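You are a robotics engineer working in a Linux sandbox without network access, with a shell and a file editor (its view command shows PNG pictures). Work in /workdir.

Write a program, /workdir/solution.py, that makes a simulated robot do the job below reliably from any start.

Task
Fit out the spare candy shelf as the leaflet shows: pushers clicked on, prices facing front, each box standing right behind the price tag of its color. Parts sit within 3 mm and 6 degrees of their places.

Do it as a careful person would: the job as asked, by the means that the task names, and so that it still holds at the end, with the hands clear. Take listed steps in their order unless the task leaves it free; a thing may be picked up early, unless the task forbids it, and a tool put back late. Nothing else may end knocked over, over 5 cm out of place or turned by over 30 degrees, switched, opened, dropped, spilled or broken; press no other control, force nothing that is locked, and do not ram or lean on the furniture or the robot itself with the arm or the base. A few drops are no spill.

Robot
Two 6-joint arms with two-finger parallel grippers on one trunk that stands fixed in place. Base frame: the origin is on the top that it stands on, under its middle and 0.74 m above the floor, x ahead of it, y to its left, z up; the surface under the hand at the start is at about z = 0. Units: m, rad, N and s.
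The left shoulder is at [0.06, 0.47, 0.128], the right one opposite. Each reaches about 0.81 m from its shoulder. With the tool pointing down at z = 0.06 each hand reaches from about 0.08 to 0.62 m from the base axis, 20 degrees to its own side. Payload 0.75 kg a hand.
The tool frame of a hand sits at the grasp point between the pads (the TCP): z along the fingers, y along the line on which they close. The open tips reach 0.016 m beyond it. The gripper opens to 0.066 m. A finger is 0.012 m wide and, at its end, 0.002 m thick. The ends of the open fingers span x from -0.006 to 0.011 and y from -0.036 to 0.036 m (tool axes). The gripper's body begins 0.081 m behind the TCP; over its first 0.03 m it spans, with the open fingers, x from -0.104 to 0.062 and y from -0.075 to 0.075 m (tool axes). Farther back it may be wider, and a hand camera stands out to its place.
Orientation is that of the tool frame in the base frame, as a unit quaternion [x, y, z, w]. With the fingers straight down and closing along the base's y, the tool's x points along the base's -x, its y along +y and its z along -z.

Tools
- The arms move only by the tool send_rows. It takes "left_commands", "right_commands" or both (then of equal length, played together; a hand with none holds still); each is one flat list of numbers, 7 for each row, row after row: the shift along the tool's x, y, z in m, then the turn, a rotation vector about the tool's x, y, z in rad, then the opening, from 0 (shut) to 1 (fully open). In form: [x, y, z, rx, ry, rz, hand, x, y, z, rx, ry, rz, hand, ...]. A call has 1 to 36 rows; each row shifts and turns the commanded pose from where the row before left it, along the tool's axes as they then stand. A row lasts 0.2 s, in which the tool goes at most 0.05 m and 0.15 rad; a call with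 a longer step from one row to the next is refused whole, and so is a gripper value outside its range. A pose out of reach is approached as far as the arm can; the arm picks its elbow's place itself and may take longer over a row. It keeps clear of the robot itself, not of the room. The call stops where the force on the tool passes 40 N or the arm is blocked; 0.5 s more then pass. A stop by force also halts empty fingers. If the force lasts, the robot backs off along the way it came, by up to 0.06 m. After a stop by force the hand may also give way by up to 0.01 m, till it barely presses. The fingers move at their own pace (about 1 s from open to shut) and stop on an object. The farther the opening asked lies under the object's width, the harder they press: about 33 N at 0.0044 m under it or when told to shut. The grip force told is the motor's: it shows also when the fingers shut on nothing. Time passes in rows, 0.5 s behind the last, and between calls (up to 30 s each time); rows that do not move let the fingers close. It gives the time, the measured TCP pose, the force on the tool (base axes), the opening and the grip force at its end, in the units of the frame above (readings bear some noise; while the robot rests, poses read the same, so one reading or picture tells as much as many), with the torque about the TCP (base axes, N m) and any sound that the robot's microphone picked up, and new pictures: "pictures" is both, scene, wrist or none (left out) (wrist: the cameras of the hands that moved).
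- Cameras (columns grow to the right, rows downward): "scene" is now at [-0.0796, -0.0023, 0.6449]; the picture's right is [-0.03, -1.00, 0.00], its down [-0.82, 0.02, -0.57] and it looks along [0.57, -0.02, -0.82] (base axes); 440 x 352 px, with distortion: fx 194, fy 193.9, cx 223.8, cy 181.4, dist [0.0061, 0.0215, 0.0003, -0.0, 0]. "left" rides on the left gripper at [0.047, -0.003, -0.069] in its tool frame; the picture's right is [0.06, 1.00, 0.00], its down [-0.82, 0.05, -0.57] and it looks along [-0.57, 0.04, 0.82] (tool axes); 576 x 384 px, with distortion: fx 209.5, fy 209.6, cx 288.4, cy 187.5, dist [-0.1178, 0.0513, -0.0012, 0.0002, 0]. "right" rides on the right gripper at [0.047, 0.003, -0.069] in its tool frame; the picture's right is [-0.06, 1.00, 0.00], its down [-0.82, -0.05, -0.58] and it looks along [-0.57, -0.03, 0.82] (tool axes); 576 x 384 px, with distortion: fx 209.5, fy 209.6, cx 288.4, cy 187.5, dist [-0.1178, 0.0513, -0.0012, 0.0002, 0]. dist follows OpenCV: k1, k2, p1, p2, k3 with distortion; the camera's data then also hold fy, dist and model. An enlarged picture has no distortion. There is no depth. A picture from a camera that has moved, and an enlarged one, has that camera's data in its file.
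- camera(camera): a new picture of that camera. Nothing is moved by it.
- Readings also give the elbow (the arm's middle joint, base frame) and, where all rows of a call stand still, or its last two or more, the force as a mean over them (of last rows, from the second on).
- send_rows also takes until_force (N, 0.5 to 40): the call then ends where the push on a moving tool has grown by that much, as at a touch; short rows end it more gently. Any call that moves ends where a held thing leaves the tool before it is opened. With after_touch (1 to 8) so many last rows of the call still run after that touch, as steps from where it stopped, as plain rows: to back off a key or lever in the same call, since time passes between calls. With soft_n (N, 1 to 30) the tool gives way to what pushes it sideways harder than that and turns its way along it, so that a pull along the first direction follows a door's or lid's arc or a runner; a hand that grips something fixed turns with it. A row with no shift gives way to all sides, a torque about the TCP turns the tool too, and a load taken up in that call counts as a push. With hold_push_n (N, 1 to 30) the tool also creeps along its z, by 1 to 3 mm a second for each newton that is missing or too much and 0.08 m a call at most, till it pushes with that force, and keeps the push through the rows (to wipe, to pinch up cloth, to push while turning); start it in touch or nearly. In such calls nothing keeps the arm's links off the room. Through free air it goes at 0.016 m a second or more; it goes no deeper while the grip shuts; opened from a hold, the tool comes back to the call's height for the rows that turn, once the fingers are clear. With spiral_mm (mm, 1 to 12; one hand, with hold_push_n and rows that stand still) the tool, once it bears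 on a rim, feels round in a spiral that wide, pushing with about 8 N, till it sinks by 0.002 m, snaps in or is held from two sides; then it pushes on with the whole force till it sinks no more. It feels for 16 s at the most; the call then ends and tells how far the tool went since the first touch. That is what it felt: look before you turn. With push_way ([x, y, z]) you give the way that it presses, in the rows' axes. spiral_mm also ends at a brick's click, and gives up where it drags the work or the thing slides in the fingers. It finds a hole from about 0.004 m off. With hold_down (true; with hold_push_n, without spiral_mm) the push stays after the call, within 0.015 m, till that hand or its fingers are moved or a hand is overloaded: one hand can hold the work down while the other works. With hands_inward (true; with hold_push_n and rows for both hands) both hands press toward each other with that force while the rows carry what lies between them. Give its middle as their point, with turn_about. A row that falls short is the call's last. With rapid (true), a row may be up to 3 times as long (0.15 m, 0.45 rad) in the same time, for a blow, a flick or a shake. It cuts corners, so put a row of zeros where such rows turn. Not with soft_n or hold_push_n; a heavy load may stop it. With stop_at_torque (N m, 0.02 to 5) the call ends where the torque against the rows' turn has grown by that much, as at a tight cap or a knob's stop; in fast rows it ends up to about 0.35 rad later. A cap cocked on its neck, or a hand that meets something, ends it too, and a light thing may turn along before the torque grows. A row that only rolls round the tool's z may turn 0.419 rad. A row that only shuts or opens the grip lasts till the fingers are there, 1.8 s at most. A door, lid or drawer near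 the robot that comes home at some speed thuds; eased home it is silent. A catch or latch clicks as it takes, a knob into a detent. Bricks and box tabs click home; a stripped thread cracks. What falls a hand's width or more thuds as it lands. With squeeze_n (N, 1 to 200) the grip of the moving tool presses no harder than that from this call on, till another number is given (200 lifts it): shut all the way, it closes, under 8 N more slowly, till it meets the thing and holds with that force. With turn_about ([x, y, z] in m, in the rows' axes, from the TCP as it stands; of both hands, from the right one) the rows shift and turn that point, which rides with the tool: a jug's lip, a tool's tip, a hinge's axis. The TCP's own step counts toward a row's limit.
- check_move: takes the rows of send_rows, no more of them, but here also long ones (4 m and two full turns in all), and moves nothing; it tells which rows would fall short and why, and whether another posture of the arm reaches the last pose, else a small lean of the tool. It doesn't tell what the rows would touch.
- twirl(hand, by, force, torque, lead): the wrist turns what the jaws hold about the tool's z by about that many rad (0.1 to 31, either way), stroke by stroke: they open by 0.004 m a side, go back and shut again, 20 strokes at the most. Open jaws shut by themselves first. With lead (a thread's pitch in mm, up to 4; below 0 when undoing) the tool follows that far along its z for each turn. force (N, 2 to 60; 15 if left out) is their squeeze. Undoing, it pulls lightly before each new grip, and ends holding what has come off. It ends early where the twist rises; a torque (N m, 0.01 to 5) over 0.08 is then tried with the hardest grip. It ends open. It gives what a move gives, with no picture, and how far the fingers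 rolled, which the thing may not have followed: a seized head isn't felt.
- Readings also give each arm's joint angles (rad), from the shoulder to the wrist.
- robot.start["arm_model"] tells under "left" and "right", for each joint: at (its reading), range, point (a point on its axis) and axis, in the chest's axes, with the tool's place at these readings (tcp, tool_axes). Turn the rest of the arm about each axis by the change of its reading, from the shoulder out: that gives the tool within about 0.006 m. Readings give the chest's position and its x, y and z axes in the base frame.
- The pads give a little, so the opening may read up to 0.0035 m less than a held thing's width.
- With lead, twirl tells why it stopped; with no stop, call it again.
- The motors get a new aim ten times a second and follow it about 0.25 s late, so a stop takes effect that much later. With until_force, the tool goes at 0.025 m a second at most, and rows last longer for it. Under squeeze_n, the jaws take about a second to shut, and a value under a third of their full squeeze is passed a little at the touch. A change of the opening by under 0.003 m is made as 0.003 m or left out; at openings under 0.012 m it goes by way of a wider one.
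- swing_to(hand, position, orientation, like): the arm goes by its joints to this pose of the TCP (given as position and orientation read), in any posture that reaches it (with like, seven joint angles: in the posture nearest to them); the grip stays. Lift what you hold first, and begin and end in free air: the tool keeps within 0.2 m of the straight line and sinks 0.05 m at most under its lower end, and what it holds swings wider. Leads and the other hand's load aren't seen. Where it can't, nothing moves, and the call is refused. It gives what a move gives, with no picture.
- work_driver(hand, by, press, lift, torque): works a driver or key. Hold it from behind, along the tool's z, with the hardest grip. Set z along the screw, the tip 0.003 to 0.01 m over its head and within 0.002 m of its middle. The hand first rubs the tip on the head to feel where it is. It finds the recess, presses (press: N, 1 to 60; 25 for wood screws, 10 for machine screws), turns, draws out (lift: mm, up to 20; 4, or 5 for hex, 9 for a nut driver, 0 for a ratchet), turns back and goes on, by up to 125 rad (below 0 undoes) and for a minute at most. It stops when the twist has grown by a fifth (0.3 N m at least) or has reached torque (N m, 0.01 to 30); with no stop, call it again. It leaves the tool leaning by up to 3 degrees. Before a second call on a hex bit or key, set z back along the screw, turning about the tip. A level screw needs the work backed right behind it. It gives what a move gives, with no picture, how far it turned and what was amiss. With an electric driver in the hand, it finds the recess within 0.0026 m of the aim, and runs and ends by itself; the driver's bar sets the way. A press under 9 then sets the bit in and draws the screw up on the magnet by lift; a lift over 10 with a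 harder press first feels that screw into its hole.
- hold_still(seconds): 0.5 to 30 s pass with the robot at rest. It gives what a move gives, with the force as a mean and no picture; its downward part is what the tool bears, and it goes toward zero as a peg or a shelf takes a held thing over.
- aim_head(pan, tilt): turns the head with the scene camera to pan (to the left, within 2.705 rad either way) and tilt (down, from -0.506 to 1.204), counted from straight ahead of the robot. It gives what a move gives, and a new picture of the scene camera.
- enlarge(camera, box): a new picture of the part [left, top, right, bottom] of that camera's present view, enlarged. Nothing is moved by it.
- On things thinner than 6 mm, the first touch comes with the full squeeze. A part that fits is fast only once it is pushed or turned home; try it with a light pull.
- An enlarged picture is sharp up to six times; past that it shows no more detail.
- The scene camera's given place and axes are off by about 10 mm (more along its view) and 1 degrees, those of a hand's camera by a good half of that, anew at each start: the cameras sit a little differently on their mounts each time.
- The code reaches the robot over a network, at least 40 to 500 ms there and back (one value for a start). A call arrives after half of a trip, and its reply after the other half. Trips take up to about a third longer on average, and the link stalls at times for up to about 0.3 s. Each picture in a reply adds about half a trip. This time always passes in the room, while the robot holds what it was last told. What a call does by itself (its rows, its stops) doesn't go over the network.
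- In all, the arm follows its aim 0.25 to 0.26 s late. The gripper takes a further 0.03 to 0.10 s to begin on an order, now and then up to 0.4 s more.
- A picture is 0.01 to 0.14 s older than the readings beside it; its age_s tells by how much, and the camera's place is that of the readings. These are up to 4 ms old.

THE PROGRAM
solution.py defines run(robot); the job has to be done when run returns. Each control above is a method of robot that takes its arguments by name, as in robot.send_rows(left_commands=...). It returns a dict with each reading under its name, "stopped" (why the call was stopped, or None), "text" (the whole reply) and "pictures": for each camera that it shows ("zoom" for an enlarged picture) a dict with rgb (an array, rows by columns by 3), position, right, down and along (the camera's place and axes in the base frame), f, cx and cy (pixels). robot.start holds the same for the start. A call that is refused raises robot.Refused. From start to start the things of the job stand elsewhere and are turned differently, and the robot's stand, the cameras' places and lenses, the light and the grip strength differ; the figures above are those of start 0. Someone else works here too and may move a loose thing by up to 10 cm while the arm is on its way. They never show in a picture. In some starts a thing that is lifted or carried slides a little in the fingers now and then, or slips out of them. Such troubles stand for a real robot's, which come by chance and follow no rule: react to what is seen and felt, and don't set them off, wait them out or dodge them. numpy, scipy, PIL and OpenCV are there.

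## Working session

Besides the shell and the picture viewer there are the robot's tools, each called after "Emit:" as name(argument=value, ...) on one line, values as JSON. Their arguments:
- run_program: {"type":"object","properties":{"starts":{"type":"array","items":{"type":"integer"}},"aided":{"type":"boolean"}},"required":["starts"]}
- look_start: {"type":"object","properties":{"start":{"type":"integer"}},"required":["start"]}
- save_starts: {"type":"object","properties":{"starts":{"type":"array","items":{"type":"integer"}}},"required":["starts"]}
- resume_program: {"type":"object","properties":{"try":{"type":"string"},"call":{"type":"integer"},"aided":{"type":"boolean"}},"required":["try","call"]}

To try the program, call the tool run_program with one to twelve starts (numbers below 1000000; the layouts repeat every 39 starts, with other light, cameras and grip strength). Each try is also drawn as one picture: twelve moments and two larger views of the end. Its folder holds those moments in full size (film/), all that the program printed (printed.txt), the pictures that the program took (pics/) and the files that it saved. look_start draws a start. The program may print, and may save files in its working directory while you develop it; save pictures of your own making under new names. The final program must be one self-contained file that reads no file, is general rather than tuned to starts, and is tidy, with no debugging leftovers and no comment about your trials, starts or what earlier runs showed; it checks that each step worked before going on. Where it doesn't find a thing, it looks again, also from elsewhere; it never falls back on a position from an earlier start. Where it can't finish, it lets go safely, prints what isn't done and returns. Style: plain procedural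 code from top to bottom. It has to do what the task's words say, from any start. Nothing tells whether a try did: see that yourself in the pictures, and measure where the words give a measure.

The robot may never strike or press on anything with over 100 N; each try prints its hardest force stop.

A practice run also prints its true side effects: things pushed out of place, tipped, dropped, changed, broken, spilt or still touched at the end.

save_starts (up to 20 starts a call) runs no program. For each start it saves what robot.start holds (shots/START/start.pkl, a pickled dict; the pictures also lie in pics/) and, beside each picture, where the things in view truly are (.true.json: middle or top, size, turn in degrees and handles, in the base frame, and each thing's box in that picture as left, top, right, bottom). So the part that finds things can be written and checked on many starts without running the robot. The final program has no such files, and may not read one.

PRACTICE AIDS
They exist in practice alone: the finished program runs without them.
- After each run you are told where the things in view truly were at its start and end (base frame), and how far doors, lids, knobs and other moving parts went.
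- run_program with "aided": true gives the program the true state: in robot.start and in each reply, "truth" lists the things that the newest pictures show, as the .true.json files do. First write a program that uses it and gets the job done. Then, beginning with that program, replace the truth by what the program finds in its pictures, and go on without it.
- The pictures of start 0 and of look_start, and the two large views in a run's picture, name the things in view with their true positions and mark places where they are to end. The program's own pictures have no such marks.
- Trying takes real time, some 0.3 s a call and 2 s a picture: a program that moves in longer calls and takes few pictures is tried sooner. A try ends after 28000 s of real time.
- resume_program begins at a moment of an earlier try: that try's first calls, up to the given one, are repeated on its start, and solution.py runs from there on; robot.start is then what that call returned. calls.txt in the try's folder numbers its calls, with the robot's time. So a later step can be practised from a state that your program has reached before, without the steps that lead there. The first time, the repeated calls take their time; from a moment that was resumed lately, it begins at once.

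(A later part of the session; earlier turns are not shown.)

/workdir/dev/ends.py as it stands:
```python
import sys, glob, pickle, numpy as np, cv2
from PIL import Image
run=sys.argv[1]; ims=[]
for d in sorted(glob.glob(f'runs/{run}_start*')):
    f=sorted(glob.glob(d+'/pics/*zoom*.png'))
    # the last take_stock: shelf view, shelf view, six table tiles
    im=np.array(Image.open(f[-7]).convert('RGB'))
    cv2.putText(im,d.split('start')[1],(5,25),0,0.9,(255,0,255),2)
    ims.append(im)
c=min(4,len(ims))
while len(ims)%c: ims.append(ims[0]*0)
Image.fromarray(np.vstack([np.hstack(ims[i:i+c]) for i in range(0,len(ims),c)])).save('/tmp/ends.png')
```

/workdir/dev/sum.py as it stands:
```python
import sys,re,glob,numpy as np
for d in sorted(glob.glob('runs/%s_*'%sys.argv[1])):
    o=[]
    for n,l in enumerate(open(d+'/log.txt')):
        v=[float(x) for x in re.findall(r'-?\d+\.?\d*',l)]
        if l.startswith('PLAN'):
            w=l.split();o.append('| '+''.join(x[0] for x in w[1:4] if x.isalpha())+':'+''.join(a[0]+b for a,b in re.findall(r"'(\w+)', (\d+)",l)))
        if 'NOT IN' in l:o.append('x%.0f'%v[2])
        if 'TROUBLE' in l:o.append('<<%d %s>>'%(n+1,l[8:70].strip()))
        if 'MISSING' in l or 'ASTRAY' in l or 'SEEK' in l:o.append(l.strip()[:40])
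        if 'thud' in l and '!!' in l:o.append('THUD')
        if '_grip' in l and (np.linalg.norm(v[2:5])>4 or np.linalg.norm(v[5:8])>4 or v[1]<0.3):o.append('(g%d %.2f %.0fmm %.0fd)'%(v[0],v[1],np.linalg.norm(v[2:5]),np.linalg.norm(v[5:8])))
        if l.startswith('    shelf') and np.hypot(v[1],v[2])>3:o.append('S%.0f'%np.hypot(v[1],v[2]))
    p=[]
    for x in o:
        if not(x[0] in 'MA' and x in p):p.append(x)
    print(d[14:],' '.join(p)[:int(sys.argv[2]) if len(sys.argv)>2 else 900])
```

Emit:
run_program(starts=[2,3,10,15,16,18,19,20,22,23,26,27])

```text
start 2: the program ran to its end; ended at 326 s after 197 calls; force stops 0; side effects: none; picture: runs/017_start2/film.png
truly, at the start (base frame, m): lane divider middle [0.34, 0.362, 0.033], turned -101.0 degrees; lane divider middle [0.329, 0.309, 0.033], turned -101.0 degrees; red price tag middle [0.346, -0.253, 0.023], turned -108.0 degrees; raisin box middle [0.246, -0.319, 0.05], turned 176.0 degrees; green price tag middle [0.179, -0.199, 0.023], turned -108.0 degrees; mint box middle [0.314, -0.353, 0.05], turned -108.0 degrees; yellow price tag middle [0.263, -0.226, 0.023], turned -108.0 degrees; fruit chew box middle [0.147, -0.299, 0.05], turned -108.0 degrees; lane pusher middle [0.225, 0.248, 0.036], turned -101.0 degrees; lane pusher middle [0.311, 0.231, 0.036], turned -101.0 degrees; lane pusher middle [0.375, 0.235, 0.022], turned -125.0 degrees; divider tray middle [0.324, 0.284, 0.009], turned -101.0 degrees; spare candy shelf middle [0.293, 0.005, 0.03], turned -101.0 degrees; candy shelf leaflet middle [0.582, 0.253, 0.133], turned -101.0 degrees; candy tray middle [0.246, -0.278, 0.007], turned -108.0 degrees
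truly, at the end (base frame, m): lane divider middle [0.34, 0.362, 0.033], turned -101.0 degrees; lane divider middle [0.329, 0.309, 0.033], turned -101.0 degrees; red price tag middle [0.346, -0.253, 0.023], turned -108.0 degrees; raisin box middle [0.246, -0.319, 0.05], turned 176.0 degrees; green price tag middle [0.179, -0.199, 0.023], turned -108.0 degrees; mint box middle [0.314, -0.353, 0.05], turned -108.0 degrees; yellow price tag middle [0.263, -0.226, 0.023], turned -108.0 degrees; fruit chew box middle [0.147, -0.299, 0.05], turned -108.0 degrees; lane pusher middle [0.225, 0.248, 0.036], turned -101.0 degrees; lane pusher middle [0.311, 0.231, 0.036], turned -101.0 degrees; lane pusher middle [0.375, 0.235, 0.022], turned -125.0 degrees; candy tray middle [0.246, -0.278, 0.007], turned -108.0 degrees; divider tray middle [0.324, 0.284, 0.009], turned -101.0 degrees
Trying again: the divider is not where it was
Trying again: the divider is not where it was
Trying again: the divider is not where it was
Trying again: the divider is not where it was
Trying again: the divider is not where it was
Trying again: the divider is not where it was
Trying again: the divider is not where it was
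Trying again: the divider is not where it was
Trying again: the divider is not where it was
Not done: divider, divider, pusher, pusher, pusher, red price tag, green price tag, yellow price tag, red box, green box, yellow box

start 3: the program ran to its end; ended at 1178 s after 732 calls; force stops 0; side effects: none; picture: runs/017_start3/film.png
truly, at the start (base frame, m): lane divider middle [0.313, 0.403, 0.033], turned -82.0 degrees; lane divider middle [0.321, 0.349, 0.033], turned -82.0 degrees; red price tag middle [0.423, -0.231, 0.023], turned -96.0 degrees; raisin box middle [0.308, -0.338, 0.05], turned 66.0 degrees; green price tag middle [0.248, -0.212, 0.023], turned -96.0 degrees; mint box middle [0.411, -0.335, 0.05], turned -96.0 degrees; yellow price tag middle [0.335, -0.221, 0.023], turned -96.0 degrees; fruit chew box middle [0.236, -0.316, 0.05], turned -96.0 degrees; lane pusher middle [0.243, 0.257, 0.036], turned -82.0 degrees; lane pusher middle [0.342, 0.256, 0.022], turned 20.0 degrees; lane pusher middle [0.417, 0.282, 0.036], turned -82.0 degrees; spare candy shelf middle [0.342, 0.002, 0.03], turned -92.0 degrees; candy tray middle [0.329, -0.276, 0.007], turned -96.0 degrees; divider tray middle [0.324, 0.324, 0.009], turned -82.0 degrees; candy shelf leaflet middle [0.586, 0.295, 0.133], turned -92.0 degrees
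truly, at the end (base frame, m): lane divider middle [0.314, -0.034, 0.034], turned 89.0 degrees; lane divider middle [0.316, 0.047, 0.034], turned 89.0 degrees; red price tag middle [0.302, 0.104, 0.007], turned -11.0 degrees; raisin box middle [0.309, -0.338, 0.05], turned 66.0 degrees; green price tag middle [0.207, 0.008, 0.027], turned -91.0 degrees; mint box middle [0.412, -0.336, 0.05], turned -96.0 degrees; yellow price tag middle [0.336, -0.221, 0.023], turned -96.0 degrees; fruit chew box middle [0.237, -0.316, 0.05], turned -96.0 degrees; lane pusher middle [0.374, 0.086, 0.041], turned -91.0 degrees; lane pusher middle [0.37, -0.076, 0.041], turned -92.0 degrees; lane pusher middle [0.372, 0.005, 0.041], turned -91.0 degrees; divider tray middle [0.324, 0.324, 0.009], turned -82.0 degrees; candy tray middle [0.33, -0.276, 0.007], turned -96.0 degrees
Trying again: the shelf is not to be seen
Trying again: no way was found to take the red price tag to its place
Trying again: no way was found to take the red price tag to its place
Trying again: no way was found to take the red price tag to its place
Trying again: no way was found to take the red price tag to its place
Trying again: no way was found to take the red price tag to its place
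Trying again: no way was found to take the red price tag to its place
Trying again: no way was found to take the red price tag to its place
Trying again: the fingers missed the red price tag
Not done: red price tag, yellow price tag, red box, green box, yellow box

start 10: the program ran to its end; ended at 1252 s after 921 calls; force stops 0; side effects: none; picture: runs/017_start10/film.png
truly, at the start (base frame, m): lane divider middle [0.371, 0.302, 0.033], turned -94.0 degrees; lane divider middle [0.367, 0.247, 0.033], turned -94.0 degrees; red price tag middle [0.479, -0.304, 0.023], turned -86.0 degrees; raisin box middle [0.399, -0.415, 0.05], turned -86.0 degrees; green price tag middle [0.303, -0.317, 0.023], turned -86.0 degrees; mint box middle [0.487, -0.408, 0.05], turned -86.0 degrees; yellow price tag middle [0.391, -0.31, 0.023], turned -86.0 degrees; fruit chew box middle [0.311, -0.421, 0.05], turned -86.0 degrees; lane pusher middle [0.272, 0.173, 0.036], turned -94.0 degrees; lane pusher middle [0.36, 0.167, 0.036], turned -94.0 degrees; lane pusher middle [0.448, 0.161, 0.036], turned -94.0 degrees; divider tray middle [0.366, 0.222, 0.009], turned -94.0 degrees; spare candy shelf middle [0.382, -0.039, 0.03], turned -90.0 degrees; candy shelf leaflet middle [0.619, 0.26, 0.133], turned -90.0 degrees; candy tray middle [0.395, -0.365, 0.007], turned -86.0 degrees
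truly, at the end (base frame, m): lane divider middle [0.376, 0.001, 0.034], turned 90.0 degrees; lane divider middle [0.376, -0.079, 0.034], turned -90.0 degrees; red price tag middle [0.27, 0.043, 0.027], turned -90.0 degrees; raisin box middle [0.291, 0.044, 0.051], turned -90.0 degrees; green price tag middle [0.268, -0.038, 0.027], turned -90.0 degrees; mint box middle [0.29, -0.039, 0.051], turned 89.0 degrees; yellow price tag middle [0.269, -0.12, 0.027], turned -90.0 degrees; fruit chew box middle [0.289, -0.121, 0.051], turned -91.0 degrees; lane pusher middle [0.435, 0.042, 0.041], turned -91.0 degrees; lane pusher middle [0.434, -0.12, 0.041], turned -90.0 degrees; lane pusher middle [0.435, -0.039, 0.041], turned -90.0 degrees; candy tray middle [0.395, -0.365, 0.007], turned -86.0 degrees; divider tray middle [0.366, 0.222, 0.009], turned -94.0 degrees
Trying again: the pusher is not where it was
The shelf is fitted out.

start 15: the program ran to its end; ended at 1478 s after 827 calls; force stops 0; side effects: none; picture: runs/017_start15/film.png
truly, at the start (base frame, m): lane divider middle [0.285, 0.388, 0.033], turned -82.0 degrees; lane divider middle [0.293, 0.334, 0.033], turned -82.0 degrees; red price tag middle [0.423, -0.199, 0.023], turned -70.0 degrees; raisin box middle [0.376, -0.328, 0.05], turned -70.0 degrees; green price tag middle [0.257, -0.259, 0.023], turned -70.0 degrees; mint box middle [0.459, -0.298, 0.05], turned -70.0 degrees; yellow price tag middle [0.34, -0.229, 0.023], turned -70.0 degrees; fruit chew box middle [0.301, -0.365, 0.05], turned -38.0 degrees; lane pusher middle [0.206, 0.227, 0.022], turned -9.0 degrees; lane pusher middle [0.292, 0.243, 0.022], turned 141.0 degrees; lane pusher middle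 [0.381, 0.255, 0.022], turned 172.0 degrees; divider tray middle [0.296, 0.309, 0.009], turned -82.0 degrees; spare candy shelf middle [0.328, 0.029, 0.03], turned -88.0 degrees; candy shelf leaflet middle [0.551, 0.338, 0.133], turned -88.0 degrees; candy tray middle [0.359, -0.281, 0.007], turned -70.0 degrees
truly, at the end (base frame, m): lane divider middle [0.323, -0.011, 0.034], turned 92.0 degrees; lane divider middle [0.32, 0.069, 0.034], turned 92.0 degrees; red price tag middle [0.212, 0.106, 0.027], turned -88.0 degrees; raisin box middle [0.234, 0.106, 0.051], turned 92.0 degrees; green price tag middle [0.215, 0.025, 0.027], turned -88.0 degrees; mint box middle [0.236, 0.026, 0.051], turned -88.0 degrees; yellow price tag middle [0.217, -0.055, 0.027], turned -88.0 degrees; fruit chew box middle [0.239, -0.055, 0.051], turned 92.0 degrees; lane pusher middle [0.383, -0.05, 0.041], turned -88.0 degrees; lane pusher middle [0.38, 0.031, 0.041], turned -87.0 degrees; lane pusher middle [0.377, 0.112, 0.041], turned -88.0 degrees; divider tray middle [0.296, 0.31, 0.009], turned -82.0 degrees; candy tray middle [0.359, -0.281, 0.007], turned -70.0 degrees; candy shelf leaflet middle [0.551, 0.338, 0.133], turned -88.0 degrees
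The shelf is fitted out.

start 16: the program ran to its end; ended at 1041 s after 758 calls; force stops 0; side effects: none; picture: runs/017_start16/film.png
truly, at the start (base frame, m): lane divider middle [0.374, 0.306, 0.033], turned -91.0 degrees; lane divider middle [0.373, 0.251, 0.033], turned -91.0 degrees; red price tag middle [0.511, -0.33, 0.023], turned -102.0 degrees; raisin box middle [0.402, -0.413, 0.05], turned -102.0 degrees; green price tag middle [0.339, -0.292, 0.023], turned -102.0 degrees; mint box middle [0.498, -0.451, 0.05], turned -30.0 degrees; yellow price tag middle [0.425, -0.311, 0.023], turned -102.0 degrees; fruit chew box middle [0.316, -0.395, 0.05], turned -102.0 degrees; lane pusher middle [0.281, 0.173, 0.036], turned -91.0 degrees; lane pusher middle [0.355, 0.189, 0.022], turned 140.0 degrees; lane pusher middle [0.457, 0.169, 0.036], turned -91.0 degrees; spare candy shelf middle [0.376, -0.059, 0.03], turned -91.0 degrees; candy tray middle [0.413, -0.365, 0.007], turned -102.0 degrees; divider tray middle [0.372, 0.226, 0.009], turned -91.0 degrees; candy shelf leaflet middle [0.617, 0.236, 0.133], turned -91.0 degrees
truly, at the end (base frame, m): lane divider middle [0.371, -0.018, 0.034], turned 89.0 degrees; lane divider middle [0.369, -0.099, 0.034], turned -91.0 degrees; red price tag middle [0.264, 0.024, 0.027], turned -91.0 degrees; raisin box middle [0.285, 0.024, 0.051], turned 89.0 degrees; green price tag middle [0.263, -0.056, 0.027], turned -91.0 degrees; mint box middle [0.283, -0.057, 0.051], turned 89.0 degrees; yellow price tag middle [0.261, -0.138, 0.027], turned -91.0 degrees; fruit chew box middle [0.282, -0.137, 0.051], turned -91.0 degrees; lane pusher middle [0.428, -0.059, 0.041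], turned -91.0 degrees; lane pusher middle [0.427, -0.14, 0.041], turned -91.0 degrees; lane pusher middle [0.429, 0.022, 0.041], turned -91.0 degrees; candy tray middle [0.412, -0.364, 0.007], turned -102.0 degrees; divider tray middle [0.372, 0.226, 0.009], turned -91.0 degrees
The shelf is fitted out.

start 18: the program ran to its end; ended at 1369 s after 863 calls; force stops 0; side effects: none; picture: runs/017_start18/film.png
truly, at the start (base frame, m): lane divider middle [0.37, 0.277, 0.033], turned -98.0 degrees; lane divider middle [0.362, 0.223, 0.033], turned -98.0 degrees; red price tag middle [0.448, -0.324, 0.023], turned -111.0 degrees; raisin box middle [0.306, -0.407, 0.05], turned 4.0 degrees; green price tag middle [0.284, -0.259, 0.023], turned -111.0 degrees; mint box middle [0.409, -0.421, 0.05], turned -111.0 degrees; yellow price tag middle [0.366, -0.291, 0.023], turned -111.0 degrees; fruit chew box middle [0.245, -0.357, 0.05], turned -111.0 degrees; lane pusher middle [0.261, 0.157, 0.036], turned -98.0 degrees; lane pusher middle [0.348, 0.144, 0.036], turned -98.0 degrees; lane pusher middle [0.415, 0.137, 0.022], turned -13.0 degrees; spare candy shelf middle [0.352, -0.059, 0.03], turned -99.0 degrees; divider tray middle [0.358, 0.198, 0.009], turned -98.0 degrees; candy tray middle [0.346, -0.343, 0.007], turned -111.0 degrees; candy shelf leaflet middle [0.632, 0.2, 0.133], turned -99.0 degrees
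truly, at the end (base frame, m): lane divider middle [0.353, -0.018, 0.034], turned 81.0 degrees; lane divider middle [0.34, -0.098, 0.034], turned -99.0 degrees; red price tag middle [0.253, 0.039, 0.027], turned -100.0 degrees; raisin box middle [0.275, 0.036, 0.051], turned 82.0 degrees; green price tag middle [0.24, -0.04, 0.027], turned -100.0 degrees; mint box middle [0.262, -0.045, 0.051], turned 79.0 degrees; yellow price tag middle [0.228, -0.12, 0.027], turned -99.0 degrees; fruit chew box middle [0.248, -0.124, 0.051], turned -99.0 degrees; lane pusher middle [0.404, -0.067, 0.041], turned -100.0 degrees; lane pusher middle [0.417, 0.013, 0.041], turned -99.0 degrees; lane pusher middle [0.391, -0.147, 0.041], turned -100.0 degrees; candy tray middle [0.345, -0.343, 0.007], turned -111.0 degrees; divider tray middle [0.358, 0.198, 0.009], turned -98.0 degrees
The shelf is fitted out.

start 19: the program ran to its end; ended at 1508 s after 794 calls; force stops 0; side effects: none; picture: runs/017_start19/film.png
truly, at the start (base frame, m): lane divider middle [0.31, 0.317, 0.033], turned -100.0 degrees; lane divider middle [0.301, 0.263, 0.033], turned -100.0 degrees; red price tag middle [0.409, -0.295, 0.023], turned -90.0 degrees; raisin box middle [0.328, -0.422, 0.05], turned -36.0 degrees; green price tag middle [0.233, -0.294, 0.023], turned -90.0 degrees; mint box middle [0.408, -0.4, 0.05], turned -90.0 degrees; yellow price tag middle [0.321, -0.294, 0.023], turned -90.0 degrees; fruit chew box middle [0.232, -0.399, 0.05], turned -90.0 degrees; lane pusher middle [0.199, 0.199, 0.036], turned -100.0 degrees; lane pusher middle [0.292, 0.169, 0.022], turned 180.0 degrees; lane pusher middle [0.372, 0.17, 0.036], turned -100.0 degrees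; spare candy shelf middle [0.32, -0.033, 0.03], turned -91.0 degrees; divider tray middle [0.297, 0.238, 0.009], turned -100.0 degrees; candy shelf leaflet middle [0.559, 0.263, 0.133], turned -91.0 degrees; candy tray middle [0.321, -0.349, 0.007], turned -90.0 degrees
truly, at the end (base frame, m): lane divider middle [0.313, -0.074, 0.034], turned 89.0 degrees; lane divider middle [0.314, 0.007, 0.034], turned 89.0 degrees; red price tag middle [0.208, 0.049, 0.027], turned -91.0 degrees; raisin box middle [0.229, 0.049, 0.051], turned 88.0 degrees; green price tag middle [0.207, -0.032, 0.027], turned -91.0 degrees; mint box middle [0.228, -0.032, 0.051], turned 88.0 degrees; yellow price tag middle [0.206, -0.113, 0.027], turned -90.0 degrees; fruit chew box middle [0.226, -0.114, 0.051], turned -91.0 degrees; lane pusher middle [0.372, -0.034, 0.041], turned -91.0 degrees; lane pusher middle [0.371, -0.115, 0.041], turned -90.0 degrees; lane pusher middle [0.373, 0.047, 0.041], turned -91.0 degrees; candy tray middle [0.32, -0.349, 0.007], turned -90.0 degrees; divider tray middle [0.297, 0.239, 0.009], turned -100.0 degrees
The shelf is fitted out.

start 20: the program ran to its end; ended at 1796 s after 1065 calls; force stops 0; side effects: none; picture: runs/017_start20/film.png
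truly, at the start (base frame, m): lane divider middle [0.346, 0.351, 0.033], turned -94.0 degrees; lane divider middle [0.342, 0.296, 0.033], turned -94.0 degrees; red price tag middle [0.498, -0.283, 0.023], turned -72.0 degrees; raisin box middle [0.445, -0.41, 0.05], turned -72.0 degrees; green price tag middle [0.33, -0.336, 0.023], turned -72.0 degrees; mint box middle [0.529, -0.383, 0.05], turned -72.0 degrees; yellow price tag middle [0.414, -0.31, 0.023], turned -72.0 degrees; fruit chew box middle [0.361, -0.436, 0.05], turned -72.0 degrees; lane pusher middle [0.246, 0.223, 0.036], turned -94.0 degrees; lane pusher middle [0.334, 0.216, 0.036], turned -94.0 degrees; lane pusher middle [0.422, 0.21, 0.036], turned -94.0 degrees; spare candy shelf middle [0.38, -0.042, 0.03], turned -87.0 degrees; divider tray middle [0.34, 0.271, 0.009], turned -94.0 degrees; candy shelf leaflet middle [0.599, 0.269, 0.133], turned -87.0 degrees; candy tray middle [0.43, -0.362, 0.007], turned -72.0 degrees
truly, at the end (base frame, m): lane divider middle [0.328, 0.005, 0.034], turned 96.0 degrees; lane divider middle [0.337, -0.076, 0.034], turned -84.0 degrees; red price tag middle [0.216, 0.033, 0.027], turned -84.0 degrees; raisin box middle [0.237, 0.035, 0.051], turned 96.0 degrees; green price tag middle [0.225, -0.047, 0.027], turned -84.0 degrees; mint box middle [0.247, -0.045, 0.051], turned -84.0 degrees; yellow price tag middle [0.234, -0.127, 0.027], turned -84.0 degrees; fruit chew box middle [0.255, -0.125, 0.051], turned 97.0 degrees; lane pusher middle [0.398, -0.11, 0.041], turned -83.0 degrees; lane pusher middle [0.389, -0.029, 0.041], turned -84.0 degrees; lane pusher middle [0.38, 0.052, 0.041], turned -84.0 degrees; divider tray middle [0.34, 0.27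, 0.009], turned -94.0 degrees; candy tray middle [0.43, -0.362, 0.007], turned -72.0 degrees
Trying again: the pusher is not where it was
Trying again: the shelf is not to be seen
Trying again: the shelf is not to be seen
Trying again: the shelf is not to be seen
The shelf is fitted out.

start 22: the program ran to its end; ended at 1425 s after 836 calls; force stops 0; side effects: none; picture: runs/017_start22/film.png
truly, at the start (base frame, m): lane divider middle [0.272, 0.384, 0.033], turned -81.0 degrees; lane divider middle [0.281, 0.33, 0.033], turned -81.0 degrees; red price tag middle [0.478, -0.227, 0.023], turned -94.0 degrees; raisin box middle [0.384, -0.326, 0.05], turned -94.0 degrees; green price tag middle [0.302, -0.216, 0.023], turned -94.0 degrees; mint box middle [0.472, -0.332, 0.05], turned -94.0 degrees; yellow price tag middle [0.39, -0.221, 0.023], turned -94.0 degrees; fruit chew box middle [0.296, -0.321, 0.05], turned -94.0 degrees; lane pusher middle [0.204, 0.237, 0.036], turned -81.0 degrees; lane pusher middle [0.286, 0.262, 0.022], turned -24.0 degrees; lane pusher middle [0.384, 0.253, 0.022], turned -87.0 degrees; spare candy shelf middle [0.345, 0.03, 0.03], turned -83.0 degrees; divider tray middle [0.285, 0.305, 0.009], turned -81.0 degrees; candy tray middle [0.387, -0.276, 0.007], turned -94.0 degrees; candy shelf leaflet middle [0.542, 0.356, 0.133], turned -83.0 degrees
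truly, at the end (base frame, m): lane divider middle [0.334, 0.069, 0.034], turned 97.0 degrees; lane divider middle [0.344, -0.011, 0.034], turned 97.0 degrees; red price tag middle [0.223, 0.097, 0.027], turned -83.0 degrees; raisin box middle [0.244, 0.099, 0.051], turned -82.0 degrees; green price tag middle [0.233, 0.016, 0.027], turned -83.0 degrees; mint box middle [0.255, 0.018, 0.051], turned -83.0 degrees; yellow price tag middle [0.242, -0.064, 0.027], turned -83.0 degrees; fruit chew box middle [0.264, -0.061, 0.051], turned -83.0 degrees; lane pusher middle [0.388, 0.116, 0.041], turned -84.0 degrees; lane pusher middle [0.397, 0.036, 0.041], turned -83.0 degrees; lane pusher middle [0.407, -0.045, 0.041], turned -83.0 degrees; divider tray middle [0.285, 0.305, 0.009], turned -81.0 degrees; candy tray middle [0.386, -0.276, 0.007], turned -93.0 degrees; candy shelf leaflet middle [0.542, 0.356, 0.133], turned -83.0 degrees
Trying again: the green box is not where it was
The shelf is fitted out.

start 23: the program ran to its end; ended at 1698 s after 1046 calls; force stops 0; side effects: none; picture: runs/017_start23/film.png
truly, at the start (base frame, m): lane divider middle [0.261, 0.322, 0.033], turned -82.0 degrees; lane divider middle [0.269, 0.267, 0.033], turned -82.0 degrees; red price tag middle [0.462, -0.311, 0.023], turned -90.0 degrees; raisin box middle [0.375, -0.431, 0.05], turned -45.0 degrees; green price tag middle [0.286, -0.31, 0.023], turned -90.0 degrees; mint box middle [0.482, -0.428, 0.05], turned -54.0 degrees; yellow price tag middle [0.374, -0.31, 0.023], turned -90.0 degrees; fruit chew box middle [0.286, -0.415, 0.05], turned -90.0 degrees; lane pusher middle [0.192, 0.175, 0.036], turned -82.0 degrees; lane pusher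 middle [0.279, 0.188, 0.036], turned -82.0 degrees; lane pusher middle [0.366, 0.2, 0.036], turned -82.0 degrees; candy tray middle [0.374, -0.365, 0.007], turned -90.0 degrees; spare candy shelf middle [0.328, -0.053, 0.03], turned -85.0 degrees; divider tray middle [0.273, 0.242, 0.009], turned -82.0 degrees; candy shelf leaflet middle [0.537, 0.266, 0.133], turned -85.0 degrees
truly, at the end (base frame, m): lane divider middle [0.326, -0.093, 0.034], turned -85.0 degrees; lane divider middle [0.32, -0.012, 0.034], turned 95.0 degrees; red price tag middle [0.209, 0.019, 0.027], turned -86.0 degrees; raisin box middle [0.23, 0.02, 0.051], turned 94.0 degrees; green price tag middle [0.216, -0.061, 0.027], turned -85.0 degrees; mint box middle [0.238, -0.06, 0.051], turned -85.0 degrees; yellow price tag middle [0.223, -0.143, 0.027], turned -85.0 degrees; fruit chew box middle [0.244, -0.14, 0.051], turned -85.0 degrees; lane pusher middle [0.388, -0.128, 0.041], turned -85.0 degrees; lane pusher middle [0.381, -0.048, 0.041], turned -85.0 degrees; lane pusher middle [0.374, 0.033, 0.041], turned -85.0 degrees; candy tray middle [0.374, -0.365, 0.007], turned -90.0 degrees; divider tray middle [0.273, 0.242, 0.009], turned -82.0 degrees; candy shelf leaflet middle [0.537, 0.266, 0.133], turned -85.0 degrees
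Trying again: the green price tag doesn't go in
The shelf is fitted out.

start 26: the program ran to its end; ended at 1236 s after 859 calls; force stops 0; side effects: none; picture: runs/017_start26/film.png
truly, at the start (base frame, m): lane divider middle [0.273, 0.373, 0.033], turned -79.0 degrees; lane divider middle [0.284, 0.319, 0.033], turned -79.0 degrees; red price tag middle [0.5, -0.23, 0.023], turned -94.0 degrees; raisin box middle [0.406, -0.329, 0.05], turned -94.0 degrees; green price tag middle [0.325, -0.219, 0.023], turned -94.0 degrees; mint box middle [0.494, -0.335, 0.05], turned -94.0 degrees; yellow price tag middle [0.412, -0.225, 0.023], turned -94.0 degrees; fruit chew box middle [0.332, -0.344, 0.05], turned 113.0 degrees; lane pusher middle [0.211, 0.223, 0.036], turned -79.0 degrees; lane pusher middle [0.296, 0.264, 0.022], turned -4.0 degrees; lane pusher middle [0.384, 0.257, 0.036], turned -79.0 degrees; spare candy shelf middle [0.368, -0.004, 0.03], turned -81.0 degrees; divider tray middle [0.289, 0.294, 0.009], turned -79.0 degrees; candy shelf leaflet middle [0.552, 0.32, 0.133], turned -81.0 degrees; candy tray middle [0.409, -0.279, 0.007], turned -94.0 degrees
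truly, at the end (base frame, m): lane divider middle [0.354, 0.034, 0.034], turned 99.0 degrees; lane divider middle [0.368, -0.046, 0.034], turned 99.0 degrees; red price tag middle [0.242, 0.057, 0.027], turned -80.0 degrees; raisin box middle [0.263, 0.061, 0.051], turned 99.0 degrees; green price tag middle [0.255, -0.023, 0.027], turned -80.0 degrees; mint box middle [0.277, -0.019, 0.051], turned -80.0 degrees; yellow price tag middle [0.269, -0.103, 0.027], turned -81.0 degrees; fruit chew box middle [0.289, -0.101, 0.051], turned 100.0 degrees; lane pusher middle [0.406, 0.083, 0.041], turned -81.0 degrees; lane pusher middle [0.432, -0.077, 0.041], turned -80.0 degrees; lane pusher middle [0.419, 0.003, 0.041], turned -81.0 degrees; divider tray middle [0.289, 0.294, 0.009], turned -79.0 degrees; candy tray middle [0.408, -0.28, 0.007], turned -93.0 degrees; candy shelf leaflet middle [0.552, 0.32, 0.133], turned -81.0 degrees
The shelf is fitted out.

start 27: the program ran to its end; ended at 1143 s after 787 calls; force stops 0; side effects: none; picture: runs/017_start27/film.png
truly, at the start (base frame, m): lane divider middle [0.37, 0.353, 0.033], turned -100.0 degrees; lane divider middle [0.36, 0.299, 0.033], turned -100.0 degrees; red price tag middle [0.439, -0.293, 0.023], turned -111.0 degrees; raisin box middle [0.344, -0.351, 0.05], turned -35.0 degrees; green price tag middle [0.274, -0.231, 0.023], turned -111.0 degrees; mint box middle [0.402, -0.391, 0.05], turned -111.0 degrees; yellow price tag middle [0.357, -0.262, 0.023], turned -111.0 degrees; fruit chew box middle [0.237, -0.329, 0.05], turned -111.0 degrees; lane pusher middle [0.257, 0.237, 0.036], turned -100.0 degrees; lane pusher middle [0.344, 0.221, 0.036], turned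 -100.0 degrees; lane pusher middle [0.43, 0.205, 0.036], turned -100.0 degrees; candy tray middle [0.337, -0.313, 0.007], turned -111.0 degrees; divider tray middle [0.356, 0.275, 0.009], turned -100.0 degrees; spare candy shelf middle [0.346, -0.023, 0.03], turned -97.0 degrees; candy shelf leaflet middle [0.615, 0.246, 0.133], turned -97.0 degrees
truly, at the end (base frame, m): lane divider middle [0.344, 0.018, 0.034], turned 83.0 degrees; lane divider middle [0.336, -0.062, 0.034], turned 83.0 degrees; red price tag middle [0.242, 0.072, 0.027], turned -97.0 degrees; raisin box middle [0.263, 0.069, 0.051], turned 83.0 degrees; green price tag middle [0.233, -0.009, 0.027], turned -96.0 degrees; mint box middle [0.254, -0.012, 0.051], turned -97.0 degrees; yellow price tag middle [0.224, -0.09, 0.027], turned -97.0 degrees; fruit chew box middle [0.245, -0.092, 0.051], turned -97.0 degrees; lane pusher middle [0.388, -0.109, 0.041], turned -96.0 degrees; lane pusher middle [0.398, -0.029, 0.041], turned -97.0 degrees; lane pusher middle [0.407, 0.052, 0.041], turned -97.0 degrees; candy tray middle [0.337, -0.313, 0.007], turned -111.0 degrees; divider tray middle [0.356, 0.275, 0.009], turned -100.0 degrees
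Trying again: the right arm stopped: the green box slipped out
The shelf is fitted out.
```

```bash
cd /workdir && python3 dev/sum.py 017 700; python3 dev/ends.py 017; head -40 runs/017_start2/log.txt | cut -c1-150
```

```text
10 | d:l36 (g91 0.60 5mm 0d) | d:l19 x19 | p:l25 <<143 the pusher is not where it was [348.0, 228]>> | p:l25 | p:l23 | p:r33 | rpt:r134 ASTRAY red price tag | rpt:l164 | gpt:r165 | ypt:r133 | rb:r47 ASTRAY red box | rb:l44 | gb:r44 | yb:r45
15 | d:l34 (g81 0.59 6mm 0d) | d:l34 (g148 0.56 7mm 0d) | p:l116r51 | p:l116r28 (g291 0.75 1mm 4d) | p:l117r26 (g388 0.66 13mm 1d) | rpt:r136 | gpt:r165 | ypt:r133 | ypt:r0 | rb:r40 (g639 0.64 6mm 1d) x-1 | gb:r45 | yb:r44
16 | d:l36 (g79 0.61 6mm 1d) | d:l16 (g140 0.77 4mm 0d) | p:l25 x4 | p:l23 | p:l116r27 | rpt:r135 | gpt:r165 | ypt:r165 x10 | rb:r42 | gb:r44 | yb:r45
18 | d:l36 | d:l31 | p:l25 | p:r31 | p:l116r27 | rpt:r165 ASTRAY red price tag | rpt:l164 | gpt:r133 | ypt:r135 | rb:r47 x-0 | gb:r44 x1 | yb:r45
19 | d:l34 | d:l38 | p:l26 | p:l24 x19 | p:l116r27 | rpt:r165 | gpt:r133 | ypt:r135 x0 | rb:r42 | gb:r44 | yb:r45
2 MISSING divider SEEK divider [225.3  15.7  20. ] SEEK divider [156.5  74.3  20. ] SEEK divider [148.9 -35.6  20. ] | d:l36 <<35 the divider is not where it was [198.2, 80]>> | d:l38 <<39 the divider is not where it was [217.0, 95]>> | d:l34 <<43 the divider is not where it was [231.4, 109]>> | d:l26 <<47 the divider is not where it was [245.7, 123]>> | d:l24 <<51 the divider is not where it was [259.9, 137]>> | d:l35 <<55 the divider is not where it was [273.7, 151]>> | d:l48 <<59 the divider is not where it was [287.5, 165]>> | d:l46 <<64 the divider is not where it was [306.4, 182]>> | d:l50 <<68 the divider is not where it was [320.8, 196]>>
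20 | d:l36 | d:l16 (g148 0.72 10mm 1d) | p:l25 | p:l23 <<153 the pusher is not where it was [491.7, 261]>> | p:l4 | p:r33 | rpt:r165 x10 ASTRAY red price tag | rpt:l164 S24 <<287 the shelf is not to be seen [881.2, 490]>> | rpt:l0 S22 (g499 0.88 3mm 6d) x10 x10 | gpt:r165 ASTRAY green price tag | gpt:r165 S23 <<395 the shelf is not to be seen [1134.9, 653]>> | gpt:r0 S10 | rpt:l164 S16 <<439 the shelf is not to be seen [1247.2, 725]>> | rpt:l0 S16 (g733 0.90 4mm 8d) | ypt:r133 | rb:r42 x-0 | gb:r45 | yb:r44 x1
22 | d:l34 (g77 0.64 9mm 1d) | d:l36 (g140 0.71 8mm 1d) | p:l26 (g216 0.61 6mm 2d) | p:l117r48 | p:l117r28 | rpt:r166 x10 | gpt:r165 x10 | ypt:r165 | rb:r49 MISSING green box SEEK green box [333.6  32.2   0. ] SEEK green box [301.2 310.4   0. ] SEEK green box [ 366.  -245.9    0. ] | gb:r185 <<434 the green box is not where it was [1174.2, 684]>> SEEK green box [ 538.5 -353.1   20. ] SEEK green box [ 485.9 -318.    20. ] | gb:r47 (g718 0.47 6mm 1d) | yb:r45 (g787 0.56 6mm 0d) x2
23 | d:l34 (g82 0.47 7mm 1d) | d:l50r19 (g168 0.66 4mm 2d) | p:l26 | p:l4 | p:r31 | rpt:r135 | gpt:r133 x10 x9 x9 x8 x10 x9 x11 x10 x10 x11 x10 x10 <<421 the green price tag doesn't go in [1058.7, 628]>> | gpt:r0 x11 x11 x11 x11 | ypt:r135 ASTRAY yellow price tag | ypt:r165 | rb:r44 | gb:r45 | yb:r45
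26 | d:l34 (g77 0.60 5mm 0d) x18 | d:l38 (g161 0.77 5mm 1d) | p:l26 | p:l24 | p:l117r28 | rpt:r134 | gpt:r135 x10 x10 x10 ASTRAY green price tag | gpt:r165 | ypt:r134 | rb:r42 | gb:r45 | yb:r45
27 | d:l34 | d:l36 | p:l27 (g223 0.75 5mm 1d) | p:l25 | p:r15 | rpt:r167 | gpt:r133 | ypt:r133 | rb:r42 | gb:r45 <<407 the right arm stopped: the green box slipped out [927.7, 630]>> MISSING green box SEEK green box [ 430.1 -446.3   20. ] | gb:r44 | gb:r0 | yb:r45 x-0
3 | d:l34 (g84 0.52 6mm 1d) | d:l36 (g163 0.57 6mm 0d) | p:l26 | p:l25 | p:l117r27 | rpt:r167 | gpt:r165 ASTRAY green price tag | gpt:l164 S16 <<325 the shelf is not to be seen [926.2, 569]>> THUD | gpt:l0 S22 (g578 0.88 3mm 8d) ASTRAY red price tag MISSING red price tag SEEK red price tag [287.7 118.3  20. ] | rpt: <<374 no way was found to take the red price tag to its place [1008.>> SEEK red price tag [291.9 115.1  20. ] | rpt: <<384 no way was found to take the red price tag to its place [1034.>> SEEK red price tag [287.7 118.3  20. ] | rpt: <<393 no way was found to take the red price tag to its place [1058.>> SEEK red price tag [287.7 118.3  20. ] | rpt: <<403 no way was found to take th
['red', 'green', 'yellow'] [145.8 300.9   0.7   0.2  -0.3   0.4]
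   read red price tag [69.9 22.3 53.1] [1. 1. 1. 1.]
   read green price tag [62.  44.2 74.2] [1. 1. 1. 1.]
   read yellow price tag [77.  76.3 90.2] [1. 1. 1. 1.]
    shelf 0.86 [ 0.1 -0.  -0. ]
   sight 0.88 [ -9.6 -14.8   7.   -0.6   0.5  -0.6]
   sight 0.84 [11.3  2.2  4.9  0.1 -0.4  0.2]
   sight 0.90 [ 2.   1.3 -0.   0.1  0.1  0.1]
   sight 0.80 [-0.1 -0.6 -0.2 -0.1  0.   0. ]
   sight 0.88 [-0.3  0.3  0.1 -0.   0.1  0.1]
   sight 0.82 [-0.1  0.4 -0.3  0.  -0.  -0. ]
   sight 0.83 [-0.2  0.1 -0.2 -0.  -0.  -0. ]
   sight 0.89 [ 0.   0.1 -0.1  0.  -0.1  0. ]
calibrated 8 8 0.753226994666542 [-1.6  3.1  0.7] 81.5
    shelf 0.86 [ 0.  0. -0.]
   sight 0.86 [  5.9 -12.4  10.   -0.3  -1.6  -2.1]
   sight 0.90 [-3.1  0.7 -1.2 -0.6  0.4  0.1]
   sight 0.90 [ 2.7 -1.2 -0.5 -0.1 -0.1 -0.2]
   sight 0.85 [ 0.2  1.2  0.8  0.2  0.1 -0. ]
   sight 0.88 [-0.2  0.4  0.1 -0.1  0.   0. ]
   sight 0.83 [ 0.4 -0.2 -0.2 -0.1 -0.1  0. ]
   sight 0.88 [0.4 0.1 0.1 0.  0.  0.1]
   sight 0.89 [ 0.4  0.2 -0.   0.  -0.   0.1]
calibrated 8 8 0.8926137512209026 [3.7 3.5 0.5] 134.4
    shelf 0.86 [-0.  0.  0.]
  MISSING divider
SEEK divider [225.3  15.7  20. ]
   0068_seek divider [] 142.7
SEEK divider [156.5  74.3  20. ]
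   0072_seek divider [(np.float64(0.59), array([ 509.4,  -90.6,   45.2,  -44.5,  119.1, -115.9])), (np.float64(0.57), array([ 301.1, -159.1,   23.2,  
SEEK divider [148.9 -35.6  20. ]
   0075_seek divider [(np.float64(0.72), array([ 178.3,   69.5,   56.8,  -10.1,  -40.7, -103.2])), (np.float64(0.71), array([173.4,  66.1,  68.6, -28.
PLAN divider 2.0 [('left', 36)] 180.3
   0078_take divider like 0.24 moved [-4.3  0.7  0.8 -0.7 -0.1 -0.7] 195.8
TROUBLE the divider is not where it was [198.2, 80] 
    shelf 0.89 [ 0.  0. -0.]
PLAN divider 2.1 [('left', 38)] 207.5
   0093_take divider none 214.4
TROUBLE the divider is not where it was [217.0, 95] 
    shelf 0.88 [ 0. -0.  0.]Traceback (most recent call last):
  File "/workdir/dev/ends.py", line 12, in <module>
    Image.fromarray(np.vstack([np.hstack(ims[i:i+c]) for i in range(0,len(ims),c)])).save('/tmp/ends.png')
                               ~~~~~~~~~^^^^^^^^^^^^
    return _nx.concatenate(arrs, 1, dtype=dtype, casting=casting)
           ~~~~~~~~~~~~~~~^^^^^^^^^^^^^^^^^^^^^^^^^^^^^^^^^^^^^^^
ValueError: all the input array dimensions except for the concatenation axis must match exactly, but along dimension 0, the array at index 0 has size 351 and the array at index 2 has size 384
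```

View /tmp/ends.png

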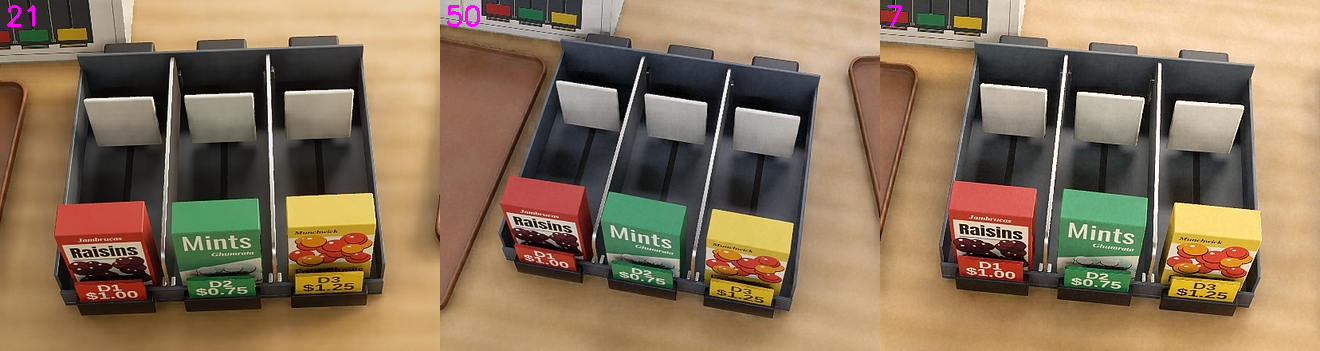

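```bash
cd /workdir && sed -i "s/im=np.array(Image.open(f\[-7\]).convert('RGB'))/im=np.array(Image.open(f[-7]).convert('RGB').resize((440,351)))/" dev/ends.py && python3 dev/ends.py 017; grep -B1 ASTRAY runs/017*/log.txt | grep -v -E "ASTRAY|^--" | cut -c6-150
```

```text
017_start10/log.txt-   0467_done red price tag like 0.90 off [-0.7  0.5 -0.2 -0.3 -5.6 -0. ] 672.7
017_start10/log.txt-   0724_done red box like 0.83 off [-1.3 -2.  -0.3 -0.2  0.7 -0.2] 1003.0
017_start18/log.txt-   0434_done red price tag like 0.87 off [ 0.5 -0.2 -0.2 -1.2  5.6 -0.1] 743.1
017_start20/log.txt-   0459_done red price tag like 0.89 off [-0.6  0.7 -0.1 -0.3 -6.6 -0. ] 828.4
017_start20/log.txt-   0622_done green price tag like 0.84 off [-0.6  0.5  0.  -0.1 -6.5 -0. ] 1086.3
017_start20/log.txt-   0699_stock red price tag like 0.85 off [-0.3  0.1 -0.5 -0.4 -6.1  0. ] 1210.9
017_start23/log.txt-   0793_done yellow price tag like 0.70 off [ 0.5  0.1  0.3 -0.1  6.1  0. ] 1294.2
017_start26/log.txt-   0534_done green price tag like 0.84 off [ 0.4 -0.4  0.2  0.1  6.6 -0. ] 795.9
017_start3/log.txt-   0539_done green price tag like 0.90 off [-0.5  0.2  0.1  0.  -6.9 -0. ] 882.4
017_start3/log.txt-   0619_stock red price tag like 0.02 off [ 0.1 -0.1 -0.  -0.1 -0.4 -0. ] 998.6
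```

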